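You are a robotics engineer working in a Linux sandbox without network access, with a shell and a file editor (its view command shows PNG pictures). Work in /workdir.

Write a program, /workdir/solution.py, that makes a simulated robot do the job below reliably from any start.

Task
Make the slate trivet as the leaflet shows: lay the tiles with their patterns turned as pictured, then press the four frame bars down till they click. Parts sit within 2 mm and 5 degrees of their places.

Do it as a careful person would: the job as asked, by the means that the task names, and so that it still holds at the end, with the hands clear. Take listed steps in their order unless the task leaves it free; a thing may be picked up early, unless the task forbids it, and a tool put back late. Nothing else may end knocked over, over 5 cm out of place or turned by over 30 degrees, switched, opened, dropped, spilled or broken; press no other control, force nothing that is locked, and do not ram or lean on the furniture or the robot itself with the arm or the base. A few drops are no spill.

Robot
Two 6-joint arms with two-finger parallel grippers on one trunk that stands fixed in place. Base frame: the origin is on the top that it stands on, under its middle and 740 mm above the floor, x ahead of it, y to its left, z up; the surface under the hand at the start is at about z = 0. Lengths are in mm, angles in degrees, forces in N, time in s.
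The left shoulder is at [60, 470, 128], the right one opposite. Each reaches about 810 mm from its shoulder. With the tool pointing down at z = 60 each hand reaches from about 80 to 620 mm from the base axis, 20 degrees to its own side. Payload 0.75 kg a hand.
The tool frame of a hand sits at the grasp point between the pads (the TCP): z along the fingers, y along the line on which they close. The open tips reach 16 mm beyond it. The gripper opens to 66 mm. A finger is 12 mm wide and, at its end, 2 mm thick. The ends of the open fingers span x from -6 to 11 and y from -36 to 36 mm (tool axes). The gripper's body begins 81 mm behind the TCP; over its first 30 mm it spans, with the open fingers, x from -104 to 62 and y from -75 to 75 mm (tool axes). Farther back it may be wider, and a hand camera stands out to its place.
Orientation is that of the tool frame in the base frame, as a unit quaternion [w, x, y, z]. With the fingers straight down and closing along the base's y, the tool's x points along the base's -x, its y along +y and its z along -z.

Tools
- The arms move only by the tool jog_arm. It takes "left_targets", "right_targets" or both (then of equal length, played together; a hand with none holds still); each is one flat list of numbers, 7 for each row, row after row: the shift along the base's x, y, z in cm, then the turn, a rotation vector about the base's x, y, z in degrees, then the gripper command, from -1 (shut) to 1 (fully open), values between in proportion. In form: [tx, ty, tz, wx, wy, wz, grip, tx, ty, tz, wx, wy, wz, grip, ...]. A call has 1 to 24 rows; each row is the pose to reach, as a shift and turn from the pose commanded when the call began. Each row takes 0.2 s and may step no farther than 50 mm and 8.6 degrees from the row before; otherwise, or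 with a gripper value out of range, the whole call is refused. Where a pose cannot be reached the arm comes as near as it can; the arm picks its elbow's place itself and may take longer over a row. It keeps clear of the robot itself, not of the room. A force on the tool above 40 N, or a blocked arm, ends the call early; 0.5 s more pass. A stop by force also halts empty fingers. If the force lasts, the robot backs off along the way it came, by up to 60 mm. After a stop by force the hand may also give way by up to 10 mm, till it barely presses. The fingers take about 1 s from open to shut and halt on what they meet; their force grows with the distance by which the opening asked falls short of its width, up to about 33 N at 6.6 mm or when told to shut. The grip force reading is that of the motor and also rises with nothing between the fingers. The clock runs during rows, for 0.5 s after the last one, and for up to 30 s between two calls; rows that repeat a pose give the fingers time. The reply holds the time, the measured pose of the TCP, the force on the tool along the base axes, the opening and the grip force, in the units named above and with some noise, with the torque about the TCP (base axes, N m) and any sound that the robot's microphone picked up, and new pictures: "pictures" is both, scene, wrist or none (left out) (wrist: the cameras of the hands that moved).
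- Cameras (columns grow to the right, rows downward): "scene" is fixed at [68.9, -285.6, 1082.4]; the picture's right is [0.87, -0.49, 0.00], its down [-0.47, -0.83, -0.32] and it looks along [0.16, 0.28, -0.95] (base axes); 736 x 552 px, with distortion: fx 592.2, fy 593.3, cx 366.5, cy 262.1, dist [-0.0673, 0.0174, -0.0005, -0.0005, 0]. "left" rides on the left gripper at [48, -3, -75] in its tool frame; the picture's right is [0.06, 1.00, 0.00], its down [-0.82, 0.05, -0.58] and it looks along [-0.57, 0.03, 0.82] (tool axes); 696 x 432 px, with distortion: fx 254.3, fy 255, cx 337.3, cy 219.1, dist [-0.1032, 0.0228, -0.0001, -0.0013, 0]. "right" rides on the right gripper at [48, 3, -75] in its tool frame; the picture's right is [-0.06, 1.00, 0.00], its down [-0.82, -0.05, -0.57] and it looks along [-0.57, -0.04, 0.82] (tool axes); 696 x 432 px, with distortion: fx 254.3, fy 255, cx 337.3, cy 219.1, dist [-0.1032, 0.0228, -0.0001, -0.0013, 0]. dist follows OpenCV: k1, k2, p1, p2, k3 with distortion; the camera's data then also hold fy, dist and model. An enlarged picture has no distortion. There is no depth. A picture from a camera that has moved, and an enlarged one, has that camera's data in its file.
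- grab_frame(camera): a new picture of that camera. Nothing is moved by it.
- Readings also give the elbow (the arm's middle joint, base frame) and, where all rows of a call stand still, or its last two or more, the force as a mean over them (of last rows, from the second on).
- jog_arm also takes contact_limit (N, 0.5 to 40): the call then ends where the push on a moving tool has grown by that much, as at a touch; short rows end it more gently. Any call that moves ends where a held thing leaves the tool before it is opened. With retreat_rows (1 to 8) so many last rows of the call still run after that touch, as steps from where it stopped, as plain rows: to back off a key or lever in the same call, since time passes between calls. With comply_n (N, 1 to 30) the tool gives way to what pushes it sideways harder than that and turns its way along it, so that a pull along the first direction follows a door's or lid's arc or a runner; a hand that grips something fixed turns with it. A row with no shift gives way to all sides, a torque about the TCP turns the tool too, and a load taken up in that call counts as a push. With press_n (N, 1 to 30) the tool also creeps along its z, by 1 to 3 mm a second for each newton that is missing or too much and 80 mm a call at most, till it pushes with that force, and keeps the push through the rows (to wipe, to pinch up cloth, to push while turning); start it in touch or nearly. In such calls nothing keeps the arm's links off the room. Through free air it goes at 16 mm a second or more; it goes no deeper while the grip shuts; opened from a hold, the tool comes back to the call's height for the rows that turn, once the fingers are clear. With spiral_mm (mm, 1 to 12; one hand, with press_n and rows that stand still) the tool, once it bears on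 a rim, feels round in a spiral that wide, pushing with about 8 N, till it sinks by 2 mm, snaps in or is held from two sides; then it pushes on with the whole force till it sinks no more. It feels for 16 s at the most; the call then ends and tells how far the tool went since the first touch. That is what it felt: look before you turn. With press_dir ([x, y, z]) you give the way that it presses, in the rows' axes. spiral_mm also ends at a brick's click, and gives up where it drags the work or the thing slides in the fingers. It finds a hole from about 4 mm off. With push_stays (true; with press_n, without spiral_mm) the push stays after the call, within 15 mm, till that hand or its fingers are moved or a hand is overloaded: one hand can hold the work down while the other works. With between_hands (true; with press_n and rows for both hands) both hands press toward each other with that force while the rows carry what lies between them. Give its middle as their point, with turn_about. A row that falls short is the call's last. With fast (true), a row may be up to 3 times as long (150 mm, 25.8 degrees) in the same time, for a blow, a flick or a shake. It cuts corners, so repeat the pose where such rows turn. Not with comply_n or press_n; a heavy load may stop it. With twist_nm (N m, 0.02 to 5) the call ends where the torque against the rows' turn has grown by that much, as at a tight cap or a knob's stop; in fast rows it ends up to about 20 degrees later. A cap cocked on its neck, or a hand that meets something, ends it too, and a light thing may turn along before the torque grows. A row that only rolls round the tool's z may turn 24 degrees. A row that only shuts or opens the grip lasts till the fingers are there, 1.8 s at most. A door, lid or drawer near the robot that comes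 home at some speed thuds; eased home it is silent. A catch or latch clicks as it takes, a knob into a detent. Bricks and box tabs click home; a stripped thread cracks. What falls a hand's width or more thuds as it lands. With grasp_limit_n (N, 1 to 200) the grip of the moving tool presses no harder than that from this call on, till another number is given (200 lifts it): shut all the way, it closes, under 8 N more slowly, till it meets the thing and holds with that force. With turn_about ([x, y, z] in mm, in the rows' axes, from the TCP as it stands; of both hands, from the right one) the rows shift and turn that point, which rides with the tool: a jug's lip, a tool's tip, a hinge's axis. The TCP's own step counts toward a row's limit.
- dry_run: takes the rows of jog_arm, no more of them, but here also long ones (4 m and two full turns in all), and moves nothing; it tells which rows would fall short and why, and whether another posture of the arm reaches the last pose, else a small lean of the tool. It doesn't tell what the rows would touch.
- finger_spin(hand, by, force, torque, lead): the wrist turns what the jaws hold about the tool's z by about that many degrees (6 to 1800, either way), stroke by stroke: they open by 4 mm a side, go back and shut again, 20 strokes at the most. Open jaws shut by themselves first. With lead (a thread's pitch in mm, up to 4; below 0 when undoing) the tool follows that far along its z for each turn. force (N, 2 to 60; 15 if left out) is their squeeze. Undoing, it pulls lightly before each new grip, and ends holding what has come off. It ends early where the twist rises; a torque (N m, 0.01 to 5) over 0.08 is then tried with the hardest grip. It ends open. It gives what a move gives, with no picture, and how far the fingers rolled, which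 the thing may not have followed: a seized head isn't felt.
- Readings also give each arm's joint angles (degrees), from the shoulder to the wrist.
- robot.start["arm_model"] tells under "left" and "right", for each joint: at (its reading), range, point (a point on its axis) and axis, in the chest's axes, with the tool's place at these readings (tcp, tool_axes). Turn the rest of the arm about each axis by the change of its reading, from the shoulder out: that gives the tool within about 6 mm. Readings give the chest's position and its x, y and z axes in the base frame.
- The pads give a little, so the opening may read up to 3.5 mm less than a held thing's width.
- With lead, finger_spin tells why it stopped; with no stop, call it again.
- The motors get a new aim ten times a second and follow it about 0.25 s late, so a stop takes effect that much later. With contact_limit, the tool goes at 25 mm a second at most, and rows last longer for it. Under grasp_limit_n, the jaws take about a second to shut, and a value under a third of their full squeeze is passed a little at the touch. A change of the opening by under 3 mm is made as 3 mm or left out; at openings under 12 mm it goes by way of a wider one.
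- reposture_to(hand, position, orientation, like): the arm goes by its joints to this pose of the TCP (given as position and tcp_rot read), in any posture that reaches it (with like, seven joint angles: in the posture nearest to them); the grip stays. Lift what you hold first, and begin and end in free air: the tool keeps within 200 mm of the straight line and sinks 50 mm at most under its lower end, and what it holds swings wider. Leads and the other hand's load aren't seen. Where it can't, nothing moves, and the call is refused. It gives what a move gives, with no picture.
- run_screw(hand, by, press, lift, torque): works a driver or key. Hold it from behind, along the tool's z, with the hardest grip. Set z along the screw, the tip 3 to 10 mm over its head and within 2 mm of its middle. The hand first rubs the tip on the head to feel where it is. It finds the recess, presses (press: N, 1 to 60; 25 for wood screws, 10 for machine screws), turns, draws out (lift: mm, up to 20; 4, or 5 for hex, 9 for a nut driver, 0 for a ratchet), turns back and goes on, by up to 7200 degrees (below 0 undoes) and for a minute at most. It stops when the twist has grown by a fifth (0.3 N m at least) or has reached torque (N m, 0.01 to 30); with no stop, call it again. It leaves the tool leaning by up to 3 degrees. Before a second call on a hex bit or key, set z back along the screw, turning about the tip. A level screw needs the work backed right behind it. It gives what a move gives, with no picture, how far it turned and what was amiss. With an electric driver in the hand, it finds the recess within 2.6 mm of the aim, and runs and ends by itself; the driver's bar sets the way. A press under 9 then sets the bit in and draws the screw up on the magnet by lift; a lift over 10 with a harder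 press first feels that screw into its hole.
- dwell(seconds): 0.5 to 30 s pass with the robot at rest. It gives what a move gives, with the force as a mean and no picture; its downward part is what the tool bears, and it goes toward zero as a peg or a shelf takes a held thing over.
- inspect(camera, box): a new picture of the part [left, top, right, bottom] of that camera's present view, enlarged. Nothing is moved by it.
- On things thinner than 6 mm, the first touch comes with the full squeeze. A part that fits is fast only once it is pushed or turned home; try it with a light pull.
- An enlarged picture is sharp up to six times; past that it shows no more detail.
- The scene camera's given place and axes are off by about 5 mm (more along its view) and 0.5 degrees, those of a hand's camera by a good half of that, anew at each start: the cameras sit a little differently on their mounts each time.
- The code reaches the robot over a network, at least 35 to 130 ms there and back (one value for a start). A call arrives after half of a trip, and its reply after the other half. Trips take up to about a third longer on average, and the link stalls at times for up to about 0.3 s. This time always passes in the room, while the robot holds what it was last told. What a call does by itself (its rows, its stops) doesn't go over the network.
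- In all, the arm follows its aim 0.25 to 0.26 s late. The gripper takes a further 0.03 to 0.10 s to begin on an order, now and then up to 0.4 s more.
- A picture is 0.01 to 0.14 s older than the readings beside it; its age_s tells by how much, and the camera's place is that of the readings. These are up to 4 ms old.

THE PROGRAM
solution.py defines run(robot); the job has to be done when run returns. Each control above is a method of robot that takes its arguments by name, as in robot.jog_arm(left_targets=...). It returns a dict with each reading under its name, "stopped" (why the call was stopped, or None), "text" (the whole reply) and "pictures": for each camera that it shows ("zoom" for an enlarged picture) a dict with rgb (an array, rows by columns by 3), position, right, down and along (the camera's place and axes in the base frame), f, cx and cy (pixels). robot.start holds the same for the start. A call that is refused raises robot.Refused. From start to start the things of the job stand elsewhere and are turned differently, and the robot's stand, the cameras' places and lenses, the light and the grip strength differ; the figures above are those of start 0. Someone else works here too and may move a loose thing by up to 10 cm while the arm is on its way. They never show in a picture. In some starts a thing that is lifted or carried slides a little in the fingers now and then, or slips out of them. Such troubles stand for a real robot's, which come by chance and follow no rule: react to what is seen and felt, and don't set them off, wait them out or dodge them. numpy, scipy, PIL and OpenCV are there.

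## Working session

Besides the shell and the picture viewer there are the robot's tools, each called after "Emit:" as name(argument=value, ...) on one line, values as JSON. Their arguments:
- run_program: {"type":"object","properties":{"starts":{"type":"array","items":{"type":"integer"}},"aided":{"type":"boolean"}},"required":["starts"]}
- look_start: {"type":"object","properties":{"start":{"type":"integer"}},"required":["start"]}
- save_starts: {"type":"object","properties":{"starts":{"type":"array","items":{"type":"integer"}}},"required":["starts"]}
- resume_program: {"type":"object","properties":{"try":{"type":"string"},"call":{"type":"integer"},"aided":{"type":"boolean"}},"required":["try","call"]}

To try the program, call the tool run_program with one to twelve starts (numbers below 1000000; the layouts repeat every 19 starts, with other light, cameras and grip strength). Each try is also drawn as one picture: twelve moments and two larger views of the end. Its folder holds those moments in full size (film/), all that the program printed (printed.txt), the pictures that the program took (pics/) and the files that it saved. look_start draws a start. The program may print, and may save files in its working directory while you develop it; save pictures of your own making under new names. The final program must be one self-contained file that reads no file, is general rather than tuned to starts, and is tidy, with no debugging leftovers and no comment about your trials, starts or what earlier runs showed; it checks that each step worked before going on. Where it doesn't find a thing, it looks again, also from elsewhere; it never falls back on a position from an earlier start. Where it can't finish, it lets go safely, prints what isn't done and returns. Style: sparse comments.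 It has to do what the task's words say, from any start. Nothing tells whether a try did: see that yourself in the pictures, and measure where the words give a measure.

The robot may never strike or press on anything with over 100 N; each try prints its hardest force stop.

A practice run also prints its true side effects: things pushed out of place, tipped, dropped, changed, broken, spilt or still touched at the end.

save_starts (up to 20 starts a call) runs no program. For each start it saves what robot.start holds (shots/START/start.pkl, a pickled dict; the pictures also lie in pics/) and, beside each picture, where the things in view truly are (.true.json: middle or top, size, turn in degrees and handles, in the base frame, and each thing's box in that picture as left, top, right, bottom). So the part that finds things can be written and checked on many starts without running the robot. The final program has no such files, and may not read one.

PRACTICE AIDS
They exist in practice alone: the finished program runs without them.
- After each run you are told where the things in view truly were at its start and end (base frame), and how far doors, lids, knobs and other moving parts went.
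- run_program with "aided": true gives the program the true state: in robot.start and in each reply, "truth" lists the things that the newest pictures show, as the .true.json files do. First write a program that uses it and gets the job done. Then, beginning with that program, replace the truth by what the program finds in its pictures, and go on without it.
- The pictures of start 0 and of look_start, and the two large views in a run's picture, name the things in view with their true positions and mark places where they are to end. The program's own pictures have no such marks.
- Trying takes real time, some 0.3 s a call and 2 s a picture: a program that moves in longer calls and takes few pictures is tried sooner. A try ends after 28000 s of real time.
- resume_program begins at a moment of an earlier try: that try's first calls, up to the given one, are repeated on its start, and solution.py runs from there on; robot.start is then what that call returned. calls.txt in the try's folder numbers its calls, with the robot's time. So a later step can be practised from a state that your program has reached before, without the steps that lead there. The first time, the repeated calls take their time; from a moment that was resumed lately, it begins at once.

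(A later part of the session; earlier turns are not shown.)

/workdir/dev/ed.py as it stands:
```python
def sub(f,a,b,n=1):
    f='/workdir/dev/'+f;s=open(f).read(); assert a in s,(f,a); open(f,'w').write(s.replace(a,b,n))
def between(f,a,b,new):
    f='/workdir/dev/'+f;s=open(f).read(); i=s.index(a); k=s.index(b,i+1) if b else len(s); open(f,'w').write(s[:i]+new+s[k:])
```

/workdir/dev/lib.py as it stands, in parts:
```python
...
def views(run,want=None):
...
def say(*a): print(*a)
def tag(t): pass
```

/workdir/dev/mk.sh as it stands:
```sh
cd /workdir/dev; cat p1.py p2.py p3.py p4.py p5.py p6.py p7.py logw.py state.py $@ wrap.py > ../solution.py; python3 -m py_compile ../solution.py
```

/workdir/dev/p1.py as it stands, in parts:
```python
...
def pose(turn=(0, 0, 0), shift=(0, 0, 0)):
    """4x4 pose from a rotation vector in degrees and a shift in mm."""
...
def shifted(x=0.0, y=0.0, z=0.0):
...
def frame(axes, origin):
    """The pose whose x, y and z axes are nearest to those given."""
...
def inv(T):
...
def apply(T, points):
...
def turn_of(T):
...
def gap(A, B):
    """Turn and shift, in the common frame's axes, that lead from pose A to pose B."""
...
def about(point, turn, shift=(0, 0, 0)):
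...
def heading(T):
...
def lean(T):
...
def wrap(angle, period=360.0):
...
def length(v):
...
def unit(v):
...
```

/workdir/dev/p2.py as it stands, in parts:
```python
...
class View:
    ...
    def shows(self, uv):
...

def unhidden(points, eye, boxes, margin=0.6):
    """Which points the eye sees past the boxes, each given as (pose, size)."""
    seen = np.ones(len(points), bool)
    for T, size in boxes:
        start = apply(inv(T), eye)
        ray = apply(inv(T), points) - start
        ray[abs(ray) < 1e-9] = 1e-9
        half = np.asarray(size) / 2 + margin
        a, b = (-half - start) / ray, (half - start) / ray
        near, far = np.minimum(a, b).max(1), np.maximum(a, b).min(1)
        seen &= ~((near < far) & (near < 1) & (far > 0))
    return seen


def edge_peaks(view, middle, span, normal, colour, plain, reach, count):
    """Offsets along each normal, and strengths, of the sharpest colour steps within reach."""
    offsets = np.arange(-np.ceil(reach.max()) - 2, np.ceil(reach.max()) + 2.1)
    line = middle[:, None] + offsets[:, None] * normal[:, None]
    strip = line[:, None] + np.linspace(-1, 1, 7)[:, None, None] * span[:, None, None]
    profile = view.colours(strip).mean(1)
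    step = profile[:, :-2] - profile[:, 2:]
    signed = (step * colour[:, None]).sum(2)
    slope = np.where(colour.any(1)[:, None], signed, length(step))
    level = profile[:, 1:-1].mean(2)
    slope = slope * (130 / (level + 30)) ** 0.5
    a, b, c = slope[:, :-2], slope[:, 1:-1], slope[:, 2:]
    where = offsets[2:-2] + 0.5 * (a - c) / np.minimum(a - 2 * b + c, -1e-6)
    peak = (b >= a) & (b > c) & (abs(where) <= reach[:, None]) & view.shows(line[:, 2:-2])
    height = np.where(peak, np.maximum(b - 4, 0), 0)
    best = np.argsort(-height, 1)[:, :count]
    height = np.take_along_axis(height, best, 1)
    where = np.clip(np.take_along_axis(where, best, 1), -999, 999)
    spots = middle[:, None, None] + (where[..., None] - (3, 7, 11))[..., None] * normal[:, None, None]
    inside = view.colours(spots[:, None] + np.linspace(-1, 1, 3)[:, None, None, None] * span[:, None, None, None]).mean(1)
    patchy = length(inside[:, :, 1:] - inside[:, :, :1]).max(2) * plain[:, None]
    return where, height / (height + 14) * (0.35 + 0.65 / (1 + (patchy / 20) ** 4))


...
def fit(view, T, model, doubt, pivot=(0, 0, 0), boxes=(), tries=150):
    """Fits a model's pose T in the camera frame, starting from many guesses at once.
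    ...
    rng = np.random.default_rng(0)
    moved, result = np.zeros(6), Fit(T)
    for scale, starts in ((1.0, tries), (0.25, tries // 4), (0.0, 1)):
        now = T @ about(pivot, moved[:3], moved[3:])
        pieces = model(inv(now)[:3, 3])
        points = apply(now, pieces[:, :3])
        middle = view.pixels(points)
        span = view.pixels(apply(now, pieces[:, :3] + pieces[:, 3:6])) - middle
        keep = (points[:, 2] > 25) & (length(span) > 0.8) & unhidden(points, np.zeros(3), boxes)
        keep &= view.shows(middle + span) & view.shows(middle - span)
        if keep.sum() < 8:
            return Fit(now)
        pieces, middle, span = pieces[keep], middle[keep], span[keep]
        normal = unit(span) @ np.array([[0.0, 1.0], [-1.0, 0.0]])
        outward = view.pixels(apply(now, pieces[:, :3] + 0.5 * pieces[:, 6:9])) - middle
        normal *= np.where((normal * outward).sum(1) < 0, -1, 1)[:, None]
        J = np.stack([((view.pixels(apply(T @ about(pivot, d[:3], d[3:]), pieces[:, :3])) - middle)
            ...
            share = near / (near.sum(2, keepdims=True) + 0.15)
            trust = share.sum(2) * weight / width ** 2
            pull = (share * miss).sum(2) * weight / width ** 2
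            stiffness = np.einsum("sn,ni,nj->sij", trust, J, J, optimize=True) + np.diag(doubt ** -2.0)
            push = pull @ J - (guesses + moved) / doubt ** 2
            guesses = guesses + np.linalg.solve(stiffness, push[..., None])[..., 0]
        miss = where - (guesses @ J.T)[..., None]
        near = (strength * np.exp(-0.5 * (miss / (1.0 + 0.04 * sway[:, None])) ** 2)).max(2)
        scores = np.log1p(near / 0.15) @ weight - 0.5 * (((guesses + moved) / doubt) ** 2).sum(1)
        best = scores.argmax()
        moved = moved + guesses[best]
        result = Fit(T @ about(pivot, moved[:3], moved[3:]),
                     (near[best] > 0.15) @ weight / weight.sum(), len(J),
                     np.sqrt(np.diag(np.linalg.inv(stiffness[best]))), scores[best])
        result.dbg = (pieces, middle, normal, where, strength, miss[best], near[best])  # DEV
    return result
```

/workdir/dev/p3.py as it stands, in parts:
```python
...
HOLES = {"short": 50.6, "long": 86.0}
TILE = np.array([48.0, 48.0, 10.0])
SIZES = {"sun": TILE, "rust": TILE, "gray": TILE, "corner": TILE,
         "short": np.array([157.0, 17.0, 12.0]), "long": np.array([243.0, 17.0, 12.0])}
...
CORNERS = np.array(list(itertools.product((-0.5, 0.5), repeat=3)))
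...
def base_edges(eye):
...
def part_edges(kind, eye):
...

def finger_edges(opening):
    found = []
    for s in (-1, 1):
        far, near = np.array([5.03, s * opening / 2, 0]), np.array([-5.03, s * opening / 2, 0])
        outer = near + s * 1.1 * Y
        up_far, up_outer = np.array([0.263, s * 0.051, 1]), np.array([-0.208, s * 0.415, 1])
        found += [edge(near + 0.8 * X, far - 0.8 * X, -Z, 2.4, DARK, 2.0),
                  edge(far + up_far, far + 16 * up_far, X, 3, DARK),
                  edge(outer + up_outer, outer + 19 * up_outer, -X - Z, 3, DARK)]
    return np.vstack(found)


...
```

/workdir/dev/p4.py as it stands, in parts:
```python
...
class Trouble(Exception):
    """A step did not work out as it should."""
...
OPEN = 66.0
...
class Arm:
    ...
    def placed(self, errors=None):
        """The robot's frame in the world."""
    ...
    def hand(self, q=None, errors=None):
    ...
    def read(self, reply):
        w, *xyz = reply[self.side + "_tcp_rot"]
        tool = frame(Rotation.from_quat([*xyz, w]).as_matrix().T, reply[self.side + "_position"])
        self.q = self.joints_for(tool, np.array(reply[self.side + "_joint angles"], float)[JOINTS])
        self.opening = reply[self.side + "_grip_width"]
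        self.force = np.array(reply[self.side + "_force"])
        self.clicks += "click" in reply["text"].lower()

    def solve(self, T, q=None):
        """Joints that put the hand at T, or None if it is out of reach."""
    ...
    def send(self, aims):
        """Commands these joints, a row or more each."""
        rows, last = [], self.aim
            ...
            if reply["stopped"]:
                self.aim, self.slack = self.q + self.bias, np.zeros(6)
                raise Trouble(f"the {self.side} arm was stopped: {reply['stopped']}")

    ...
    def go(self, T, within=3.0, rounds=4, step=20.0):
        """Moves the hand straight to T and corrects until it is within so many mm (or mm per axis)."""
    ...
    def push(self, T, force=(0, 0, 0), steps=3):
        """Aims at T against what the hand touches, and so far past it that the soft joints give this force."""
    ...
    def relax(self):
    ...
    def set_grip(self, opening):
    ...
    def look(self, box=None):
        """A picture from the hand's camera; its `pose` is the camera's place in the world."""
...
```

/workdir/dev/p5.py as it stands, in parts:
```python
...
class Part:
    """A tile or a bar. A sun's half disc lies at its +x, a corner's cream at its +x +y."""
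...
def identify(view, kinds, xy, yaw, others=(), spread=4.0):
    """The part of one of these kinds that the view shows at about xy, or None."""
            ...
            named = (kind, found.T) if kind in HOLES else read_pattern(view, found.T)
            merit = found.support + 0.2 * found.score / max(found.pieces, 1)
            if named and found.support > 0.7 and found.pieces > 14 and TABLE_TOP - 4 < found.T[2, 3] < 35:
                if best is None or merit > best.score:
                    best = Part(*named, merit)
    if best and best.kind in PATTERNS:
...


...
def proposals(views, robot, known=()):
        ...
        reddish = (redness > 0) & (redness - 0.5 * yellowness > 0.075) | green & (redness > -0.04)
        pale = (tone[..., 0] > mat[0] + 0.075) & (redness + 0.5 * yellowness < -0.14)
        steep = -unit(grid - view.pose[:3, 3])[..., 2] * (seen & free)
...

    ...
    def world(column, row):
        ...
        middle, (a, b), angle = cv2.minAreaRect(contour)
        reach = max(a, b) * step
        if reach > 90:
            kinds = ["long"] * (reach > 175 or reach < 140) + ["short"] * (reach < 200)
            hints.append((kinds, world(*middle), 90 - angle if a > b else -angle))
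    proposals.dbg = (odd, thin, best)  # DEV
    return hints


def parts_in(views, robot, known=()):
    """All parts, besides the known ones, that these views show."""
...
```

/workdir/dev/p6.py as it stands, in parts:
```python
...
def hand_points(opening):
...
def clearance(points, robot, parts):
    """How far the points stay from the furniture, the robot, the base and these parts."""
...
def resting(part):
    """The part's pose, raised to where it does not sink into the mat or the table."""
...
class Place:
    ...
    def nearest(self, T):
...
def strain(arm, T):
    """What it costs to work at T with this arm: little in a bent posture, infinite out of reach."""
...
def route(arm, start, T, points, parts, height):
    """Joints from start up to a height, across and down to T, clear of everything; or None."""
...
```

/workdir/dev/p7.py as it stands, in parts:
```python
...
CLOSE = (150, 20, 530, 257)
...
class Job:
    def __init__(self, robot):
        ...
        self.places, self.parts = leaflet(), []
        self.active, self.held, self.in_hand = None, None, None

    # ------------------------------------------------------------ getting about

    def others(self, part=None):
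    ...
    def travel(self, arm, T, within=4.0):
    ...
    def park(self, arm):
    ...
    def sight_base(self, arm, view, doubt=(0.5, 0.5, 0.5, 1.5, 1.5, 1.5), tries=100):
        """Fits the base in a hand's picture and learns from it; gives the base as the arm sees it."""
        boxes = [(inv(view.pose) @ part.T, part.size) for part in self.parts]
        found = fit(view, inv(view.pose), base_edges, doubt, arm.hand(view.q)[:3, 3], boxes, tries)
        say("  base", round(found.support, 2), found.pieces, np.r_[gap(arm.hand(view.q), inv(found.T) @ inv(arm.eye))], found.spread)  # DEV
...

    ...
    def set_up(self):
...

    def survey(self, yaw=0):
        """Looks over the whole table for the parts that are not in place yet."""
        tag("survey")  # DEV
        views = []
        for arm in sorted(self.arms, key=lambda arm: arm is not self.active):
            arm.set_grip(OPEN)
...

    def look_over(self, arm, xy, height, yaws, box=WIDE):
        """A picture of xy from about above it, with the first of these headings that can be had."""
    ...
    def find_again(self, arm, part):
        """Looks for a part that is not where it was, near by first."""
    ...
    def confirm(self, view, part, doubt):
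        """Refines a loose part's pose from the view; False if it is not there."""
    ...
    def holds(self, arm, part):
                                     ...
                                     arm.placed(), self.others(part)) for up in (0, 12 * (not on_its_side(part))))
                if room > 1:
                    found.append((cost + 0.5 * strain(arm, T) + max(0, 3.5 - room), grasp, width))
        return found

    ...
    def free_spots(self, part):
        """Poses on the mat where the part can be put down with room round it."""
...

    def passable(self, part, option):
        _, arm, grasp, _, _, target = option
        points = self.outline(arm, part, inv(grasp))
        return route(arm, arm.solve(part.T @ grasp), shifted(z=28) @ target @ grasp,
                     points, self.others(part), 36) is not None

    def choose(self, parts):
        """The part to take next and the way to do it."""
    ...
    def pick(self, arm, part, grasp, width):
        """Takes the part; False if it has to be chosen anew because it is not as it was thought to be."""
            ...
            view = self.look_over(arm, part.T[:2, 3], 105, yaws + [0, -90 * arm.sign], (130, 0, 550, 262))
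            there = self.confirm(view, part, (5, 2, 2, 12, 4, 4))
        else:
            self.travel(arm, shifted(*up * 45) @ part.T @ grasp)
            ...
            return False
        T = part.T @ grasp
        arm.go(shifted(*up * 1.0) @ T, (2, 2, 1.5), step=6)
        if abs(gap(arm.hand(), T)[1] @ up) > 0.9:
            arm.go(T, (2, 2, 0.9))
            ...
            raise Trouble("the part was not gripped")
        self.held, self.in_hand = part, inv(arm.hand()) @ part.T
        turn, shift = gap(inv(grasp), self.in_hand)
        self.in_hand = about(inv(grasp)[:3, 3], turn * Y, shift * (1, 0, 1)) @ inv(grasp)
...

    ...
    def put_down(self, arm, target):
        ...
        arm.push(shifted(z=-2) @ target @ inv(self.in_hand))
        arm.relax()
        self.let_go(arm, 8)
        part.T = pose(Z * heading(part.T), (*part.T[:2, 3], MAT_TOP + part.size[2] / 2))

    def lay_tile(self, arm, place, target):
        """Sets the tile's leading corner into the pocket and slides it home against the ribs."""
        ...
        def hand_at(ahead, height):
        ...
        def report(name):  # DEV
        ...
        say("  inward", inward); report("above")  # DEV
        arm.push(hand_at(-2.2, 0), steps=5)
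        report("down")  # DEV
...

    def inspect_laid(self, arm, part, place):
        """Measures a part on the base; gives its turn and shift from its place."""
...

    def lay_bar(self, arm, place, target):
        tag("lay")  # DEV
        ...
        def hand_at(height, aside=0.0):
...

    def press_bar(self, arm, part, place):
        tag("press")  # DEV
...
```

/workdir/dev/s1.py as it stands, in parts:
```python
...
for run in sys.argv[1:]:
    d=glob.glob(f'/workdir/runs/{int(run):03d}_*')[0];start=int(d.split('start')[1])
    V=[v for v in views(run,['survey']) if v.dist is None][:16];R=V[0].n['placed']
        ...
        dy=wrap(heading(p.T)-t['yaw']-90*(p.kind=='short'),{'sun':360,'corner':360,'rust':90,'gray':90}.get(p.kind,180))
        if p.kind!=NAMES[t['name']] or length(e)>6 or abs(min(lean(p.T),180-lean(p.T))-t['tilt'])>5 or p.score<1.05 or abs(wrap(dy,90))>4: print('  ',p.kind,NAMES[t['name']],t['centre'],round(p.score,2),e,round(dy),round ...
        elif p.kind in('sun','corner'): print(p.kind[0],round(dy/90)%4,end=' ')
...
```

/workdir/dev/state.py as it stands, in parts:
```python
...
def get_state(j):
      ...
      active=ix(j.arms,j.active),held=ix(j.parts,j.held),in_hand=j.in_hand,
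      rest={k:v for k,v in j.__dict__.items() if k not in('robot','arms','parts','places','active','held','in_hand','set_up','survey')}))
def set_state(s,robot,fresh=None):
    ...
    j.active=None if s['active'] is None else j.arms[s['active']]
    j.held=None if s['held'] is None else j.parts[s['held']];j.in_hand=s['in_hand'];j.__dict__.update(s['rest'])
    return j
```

```bash
cd /workdir/dev; python3 - <<'E'
from ed import *
between('p2.py','def unhidden','def edge_peaks','''def unhidden(points, boxes):
    """Which points the camera sees past the boxes, each given as (pose, size) in its frame."""
    seen = np.ones(len(points), bool)
    for T, size in boxes:
        start = inv(T)[:3, 3]
        ray = apply(inv(T), points - 0.5 * unit(points)) - start
        ray[abs(ray) < 1e-9] = 1e-9
        half = size / 2 + 0.6 * (X + Y)
        a, b = (-half - start) / ray, (half - start) / ray
        near, far = np.minimum(a, b).max(1), np.maximum(a, b).min(1)
        seen &= ~((near < far) & (near < 1) & (far > 0))
    return seen


''')
sub('p2.py','unhidden(points, np.zeros(3), boxes)','unhidden(points, boxes)')
sub('p2.py','scores = np.log1p(near / 0.15) @ weight','scores = (np.log1p(near / 0.15) - 0.7) @ weight')
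sub('p3.py','def finger_edges','''def trivet_edges(laid, eye):
    found = [base_edges(eye)]
    for part in laid:
        pieces = part_edges(part.kind, apply(inv(part.T), eye))
        pieces = pieces[pieces[:, 12] == 1]
        pieces[:, :9] = (pieces[:, :9].reshape(-1, 3) @ part.T[:3, :3].T).reshape(-1, 9)
        pieces[:, :3] += part.T[:3, 3]
        pieces[:, 12] = 0.4
        found.append(pieces)
    return np.vstack(found)


def finger_edges''')
sub('p4.py','''        self.clicks += "click" in reply["text"].lower()''','''        self.clicks += any(sound in str(reply.get("heard")) for sound in ("snap", "click"))''')
sub('p4.py','self.aim, self.slack = self.q + self.bias, np.zeros(6)','self.aim, self.slack, self.bias = self.q, np.zeros(6), np.zeros(6)')
sub('p5.py','''            merit = found.support + 0.2 * found.score / max(found.pieces, 1)
''','')
sub('p5.py','''merit > best.score:
                    best = Part(*named, merit)''','''found.score > best.score:
                    best = Part(*named, found.score)''')
sub('p5.py','''        pale = (tone[..., 0] > mat[0] + 0.075) & (redness + 0.5 * yellowness < -0.14)''','''        pale = (tone[..., 0] > mat[0] + 0.075) & (green | (redness + 0.5 * yellowness < -0.14))''')
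sub('p5.py','''            hints.append((kinds, world(*middle), 90 - angle if a > b else -angle))
''','''            hints.append((kinds, world(*middle), yaw))
        elif 24 < reach < 44:  # the half disc of a sun whose cream looks like the table
            hints += [(["rust"], world(*middle) + s * 14.5 * pose(Z * yaw)[:2, 1], yaw) for s in (-1, 1)]
''')
sub('p5.py','        reach = max(a, b) * step\n','        reach, yaw = max(a, b) * step, 90 - angle if a > b else -angle\n')

# ---- job
sub('p7.py','''        found = fit(view, inv(view.pose), base_edges, doubt, arm.hand(view.q)[:3, 3], boxes, tries)''','''        laid = [part for part in self.parts if part.place]
        found = fit(view, inv(view.pose), lambda eye: trivet_edges(laid, eye), doubt,
                    arm.hand(view.q)[:3, 3], boxes, tries)''')
sub('p7.py','''        self.active, self.held, self.in_hand = None, None, None
''','''        self.active, self.held, self.in_hand = None, None, None
        self.failed, self.surveys = [], 0
''')
sub('p7.py','def survey(self, yaw=0):','def survey(self):')
sub('p7.py','''        views = []
        for arm in sorted''','''        views, yaw = [], (0, 25, -20)[self.surveys % 3]
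        self.surveys += 1
        for arm in sorted''')
sub('p7.py','''            there = self.confirm(view, part, (5, 2, 2, 12, 4, 4))
''','''            there = identify(view, [kind], part.T[:2, 3], heading(part.T), self.others(part))
            part.T = there.T if there else part.T
''')
sub('p7.py','''                if room > 1:
                    found.append((cost''','''                cost += 6 * sum(length(np.r_[gap(T, tried)]) < 25 for tried in self.failed)
                if room > 1:
                    found.append((cost''')
sub('p7.py','''        T = part.T @ grasp
        arm.go(shifted(*up * 1.0)''','''        T = part.T @ grasp
        self.failed.append(T)
        arm.go(shifted(*up * 1.0)''')
sub('p7.py','''        self.held, self.in_hand = part, inv(arm.hand()) @ part.T
''','''        self.failed.pop()
        self.held, self.in_hand = part, inv(arm.hand()) @ part.T
''')
between('p7.py','        arm.push(hand_at(-2.2, 0), steps=5)','        arm.relax()\n        report','''        for depth in (-1, -4, -7):
            arm.push(hand_at(-2.2, depth), steps=5)
            report("down")  # DEV
            if off()[2] < 3.8:
                break
        arm.push(hand_at(2, depth - 1))
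        report("slid")  # DEV
        outward = unit(target[:3, 3] - apply(arm.placed(), arm.pivots[1]))
        for short, axis in itertools.product((0.3, 1.0), sorted((X, Y), key=lambda axis: abs(axis @ outward))):
            way = axis * (inward @ axis)
            for force in (2, 4, 6):
                if off() @ way > -short:
                    break
                aim = off() * (X + Y - axis) + way + Z * (depth - 1)
                arm.push(base @ shifted(*aim) @ tilted @ inv(self.in_hand), force * way)
                report(f"slid {way[:2]} {force}")  # DEV
''')
between('p7.py','    def inspect_laid','    def lay_bar','''    def base_view(self, arm, view):
        """The view, placed by the base itself where that shows."""
        base = self.sight_base(arm, view)
        if base is not None:
            view.pose = inv(base) @ view.pose
        return view

    def pose_over(self, arm, spot, yaws):
        """The easiest pose with the fingertips at this spot on the trivet."""
        poses = [(pose(Z * yaw, spot) @ pose(Y * pitch), (pitch / 13) ** 2 + abs(wrap(yaw - heading(arm.hand()))) / 90)
                 for yaw in yaws for pitch in (0, -10, 10, -20, 20)]
        for T, _ in sorted(poses, key=lambda p: p[1] + strain(arm, p[0])):
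            if strain(arm, T) < np.inf and clearance(apply(shifted(z=14) @ T, hand_points(OPEN)), arm.placed(), []) > 2:
                return T
        raise Trouble("a place on the base is out of reach")

    def seated(self, arm, part, place):
        """Measures a tile on the base from two sides, and tells whether it lies flat in its pocket."""
        tag("check")  # DEV
        arm.grip, top = OPEN, CORNERS[1::2] * TILE
        yaws, normal, right = heading(arm.hand()) + np.arange(0, 360, 90), 0, 0
        for _ in range(2):
            T = self.pose_over(arm, apply(part.T, Z * 10), yaws)
            self.travel(arm, shifted(z=30) @ T, 8)
            view = self.base_view(arm, arm.look(CLOSE))
            if not self.confirm(view, part, (2.5, 2.5, 2, 2, 2, 1.5)):
                raise Trouble("the laid tile is not to be seen")
            rays = unit(apply(part.T, top) - view.pose[:3, 3])
            across = np.eye(3) - rays[:, :, None] * rays[:, None]
            normal, right = normal + across, right + across @ view.pose[:3, 3]
            yaws = [yaw for yaw in yaws if abs(wrap(yaw - heading(T))) > 45]
        corners = np.linalg.solve(normal, right[..., None])[..., 0]
        part.T = frame([unit(top[:, 0] @ corners), unit(top[:, 1] @ corners), unit(np.cross(top[:, 0] @ corners, top[:, 1] @ corners))],
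                       corners.mean(0)) @ shifted(z=-TILE[2] / 2)
        turn, shift = gap(place.nearest(part.T), part.T)
        heights = apply(part.T, top)[:, 2] - TILE[2]
        say("SEAT", part.kind, turn, shift, heights)  # DEV
        if np.ptp(heights) > 1.9 or heights.mean() > 1.3 or abs(shift[:2]).max() > 1.5 or abs(turn[2]) > 3:
            return False
        part.T = shifted(*np.clip(shift, -0.8, 0.8) * (X + Y)) @ place.nearest(part.T) @ pose(Z * turn[2])
        return True

    def nudge(self, arm, part, place):
        """Drags a tile that rests on a rib into its pocket with the fingertips."""
        tag("nudge")  # DEV
        turn, shift = gap(part.T, place.nearest(part.T))
        slope = (part.T[:3, 2] * (X + Y)) / np.sin(np.radians(3.6))
        way = unit(shift * (X + Y) + slope)
        T = self.pose_over(arm, apply(part.T, Z * TILE[2] / 2), heading(arm.hand()) + np.arange(0, 360, 90))
        arm.grip = 16
        self.travel(arm, shifted(z=20) @ T)
        arm.go(shifted(z=8) @ T, 3)
        arm.push(shifted(z=-2) @ T, -3 * Z, 5)
        say("  touch", np.r_[gap(T, arm.hand())], arm.force, way)  # DEV
        goal = about(T[:3, 3], turn * Z, shift * (X + Y)) @ arm.hand()
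        for force in (1, 3, 5):
            arm.push(shifted(*(2 * way - 3 * Z)) @ goal, force * way - 3 * Z)
            say("  drag", np.r_[gap(goal, arm.hand())], arm.force)  # DEV
            if gap(goal, arm.hand())[1] @ way > 0.8:
                break
        arm.relax()
        arm.go(shifted(z=14) @ arm.hand(), 6, step=5)
        part.T = place.nearest(part.T)

    def seat_tile(self, arm, part, place):
        for _ in range(5):
            if self.seated(arm, part, place):
                return
            self.nudge(arm, part, place)
        raise Trouble("the tile does not settle in its pocket")

''')
between('p7.py','    def press_bar',None,'''    def on_pegs(self, arm, part, place):
        """Looks whether the bar lies on the base with both holes over their pegs."""
        tag("check")  # DEV
        arm.grip = OPEN
        yaws = sorted((heading(place.T) + s * 90 for s in (-1, 1)), key=lambda a: abs(wrap(a - heading(arm.hand()))))
        view = self.base_view(arm, self.look_over(arm, place.T[:2, 3], 85, yaws + [heading(arm.hand())]))
        if not self.confirm(view, part, (3, 2, 1, 2, 2, 4)):
            raise Trouble("the laid bar is not to be seen")
        holes = np.array([X, -X]) * HOLES[part.kind]
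        off = apply(part.T, holes) - apply(place.nearest(part.T), holes)
        say("PEGS", part.kind, off.ravel())  # DEV
        return length(off[:, :2]).max() < 2.5 and off[:, 2].max() < 5

    def press_bar(self, arm, place, along=0.0):
        """Presses on the bar with the shut fingers, harder each time, until it clicks."""
        tag("press")  # DEV
        T = self.pose_over(arm, apply(place.T, (along, 0, 6)), heading(place.T) + np.arange(0, 360, 90))
        arm.grip = 0
        self.travel(arm, shifted(z=22) @ T)
        arm.go(shifted(z=8) @ T, 2)
        clicks = arm.clicks
        for force in (2, 6, 10, 14):
            arm.push(T, -Z * force)
            say("  press", force, np.r_[gap(T, arm.hand())], arm.force, arm.clicks - clicks)  # DEV
            if arm.clicks > clicks or length(arm.force) > 30 or length(gap(T, arm.hand())[1][:2]) > 6:
                break
        arm.relax()
        arm.go(shifted(z=22) @ T, 8)

    def seat_bar(self, arm, part, place, clicks):
        for along in (0, 0.8, -0.8):
            if not self.on_pegs(arm, part, place):
                raise Trouble("the bar is not on its pegs")
            if arm.clicks == clicks:
                self.press_bar(arm, place, along * HOLES[part.kind])
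            if arm.clicks > clicks:
                part.T = place.nearest(part.T)
                return
        raise Trouble("the bar does not click")

    # ------------------------------------------------------------ the whole

    def step(self, kind):
        loose = [part for part in self.parts if part.kind == kind and not part.place]
        if not loose:
            self.survey()
            raise Trouble(f"a {kind} piece had to be looked for")
        (cost, arm, grasp, width, place, target), part = self.choose(loose)
        say("TAKE", kind, arm.side, round(cost, 1), part.T[:3, 3], round(lean(part.T)), "grasp", turn_of(grasp), grasp[:3, 3], "to", target[:3, 3], bool(place))  # DEV
        self.busy = part
        if not self.pick(arm, part, grasp, width):
            return
        if place is None:
            return self.put_down(arm, target)
        if kind in HOLES:
            clicks = arm.clicks
            self.lay_bar(arm, place, target)
            self.seat_bar(arm, part, place, clicks)
        else:
            self.lay_tile(arm, place, target)
            self.seat_tile(arm, part, place)
        part.place, place.part = place, part

    def recover(self):
        """Frees the hand after a mishap and looks where the part has got to."""
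        tag("recover")  # DEV
        arm, part = self.active, self.busy
        self.busy = None
        if arm is None:
            return
        arm.relax()
        if self.held and arm.opening > arm.grip + 3:
            self.set_aside(arm)
        elif arm.hand()[2, 3] < 25:
            arm.set_grip(arm.opening + 6)
        if self.held:
            self.held.T, self.held = arm.hand() @ self.in_hand, None
        if arm.hand()[2, 3] < 30:
            arm.go(shifted(z=30 - arm.hand()[2, 3]) @ arm.hand(), 8, step=8)
        if part in self.parts and not part.place:
            self.find_again(arm, part)

    def set_aside(self, arm):
        part, grasp = self.held, inv(self.in_hand)
        spots = [spot @ pose(Z * turn) for spot in self.free_spots(part) for turn in (0, 180)]
        for spot in sorted(spots, key=lambda T: length(np.r_[gap(T @ grasp, arm.hand())])):
            if strain(arm, spot @ grasp) < 10 and self.passable(part, (0, arm, grasp, 0, None, spot), arm.q):
                return self.put_down(arm, spot)

    def wanted(self):
        """The kinds still to be laid in this stage: the tiles come before the bars."""
        kinds = list(dict.fromkeys(place.kind for place in self.places if not place.part))
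        return [kind for kind in kinds if kind not in HOLES] or kinds

    def work(self):
        self.set_up()
        self.survey()
        setbacks = dict.fromkeys(SIZES, 0)
        for _ in range(70):
            if not self.wanted() or sum(setbacks.values()) > 3:
                break
            kind = min(self.wanted(), key=lambda kind: setbacks[kind] // 4)
            self.busy = None
            try:
                self.step(kind)
            except Trouble as trouble:
                say("TROUBLE", trouble)  # DEV
                setbacks[kind] += 1
                self.recover()
        self.park(self.active)
        say("END", self.wanted())  # DEV


def run(robot):
    Job(robot).work()
''')
sub('p7.py','''    def passable(self, part, option):''','''    def passable(self, part, option, start=None):''')
sub('p7.py','''        return route(arm, arm.solve(part.T @ grasp), shifted(z=28) @ target @ grasp,
                     points, self.others(part), 36) is not None''','''        start = arm.solve(resting(part) @ grasp) if start is None else start
        return route(arm, start, shifted(z=28) @ target @ grasp, points, self.others(part), 36) is not None''')
sub('p7.py','self.failed, self.surveys = [], 0','self.busy, self.failed, self.surveys = None, [], 0')
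sub('state.py',"'set_up','survey')}","'set_up','survey','busy')}")
sub('state.py',"j.__dict__.update(s['rest'])","j.busy,j.failed,j.surveys=None,[],0;j.__dict__.update(s['rest'])")
sub('s1.py',"or p.score<1.05 ","")
sub('s1.py',"d=glob.glob(f'/workdir/runs/{int(run):03d}_*')[0];","d=run='/workdir/runs/'+run;")
E
python3 s1.py 013_start4 013_start15; cat > /workdir/tmp/v.py <<'E'
import sys;sys.path.insert(0,'/workdir/dev')
from lib import *
r='/workdir/runs/013_start4';S=pickle.load(open(r+'/states.pkl','rb'))
for v in views(r,['lay','check']):
    i=v.n['index']
    if i<600: continue
    j=set_state(S[i],None);j.sight_base(j.active,v)
V=views(r,['survey'])
for k in range(1,8):
    P=parts_in(V[16*k:16*k+16],V[0].n['placed']);print(len(P),[(p.kind,round(lean(p.T))) for p in P if p.kind in('long','sun')])
E
python3 /workdir/tmp/v.py; sh mk.sh
```

```text
/workdir/runs/013_start4 4 16 time 2.1
offset [330.79   0.71  22.2 ] [333.17   2.73  21.68]
s 0 s 0 c 0 c 0 c 0 c 0 missed []
/workdir/runs/013_start15 15 16 time 2.0
offset [331.34   0.55  22.39] [343.38   2.37  21.24]
s 0 s 0 c 0 c 0 c 0 c 0 missed []
  base 0.88 119 [-0.11  0.15 -0.08 -1.19 -0.35 -0.38] [0.22 0.21 0.07 0.21 0.17 0.16]
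  base 0.86 143 [ 0.15  0.01 -0.17 -1.56 -0.48 -0.5 ] [0.23 0.19 0.07 0.17 0.17 0.15]
  base 0.94 55 [-0.09  0.39 -0.09  1.18 -0.43 -0.21] [0.3  0.29 0.08 0.25 0.17 0.28]
  base 0.99 43 [-0.04  0.33 -0.16  1.18 -0.47  0.11] [0.29 0.26 0.08 0.18 0.11 0.22]
  base 0.84 155 [-0.18  0.04 -0.21  1.34 -0.13 -0.54] [0.17 0.17 0.06 0.16 0.13 0.15]
  base 0.82 87 [ 0.03 -0.41 -0.33 -0.67  0.26 -0.23] [0.27 0.28 0.11 0.22 0.16 0.55]
  base 0.89 75 [ 0.17 -0.31 -0.32 -0.33 -0.06  0.12] [0.27 0.26 0.09 0.17 0.12 0.5 ]
  base 0.86 99 [ 0.36 -0.88 -0.3  -0.97 -0.13  0.87] [0.32 0.25 0.09 0.21 0.23 0.36]
  base 0.77 122 [-0.38 -0.69 -0.21 -0.59  0.19 -0.12] [0.32 0.25 0.07 0.18 0.21 0.28]
  base 0.94 96 [ 0.04 -0.23 -0.3  -0.59 -1.26 -0.01] [0.28 0.32 0.1  0.25 0.14 0.55]
  base 0.85 78 [ 0.04 -0.15 -0.33 -0.5  -1.44 -0.09] [0.31 0.32 0.12 0.2  0.14 0.56]
  base 0.85 109 [ 0.2   0.03 -0.25 -0.49 -1.21  0.07] [0.26 0.26 0.09 0.22 0.17 0.37]
  base 1.0 35 [-0.13  0.06 -0.22 -0.14 -1.15  1.43] [0.42 0.48 0.11 0.38 0.29 0.64]
16 [('sun', 1), ('sun', 1), ('long', 4)]
15 [('sun', 1), ('sun', 1), ('long', 10)]
15 [('sun', 1), ('sun', 1), ('long', 2)]
15 [('sun', 1), ('sun', 1), ('long', 2)]
15 [('sun', 1), ('sun', 1), ('long', 2)]
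15 [('sun', 1), ('sun', 1), ('long', 10)]
15 [('sun', 1), ('sun', 1), ('long', 3)]
```

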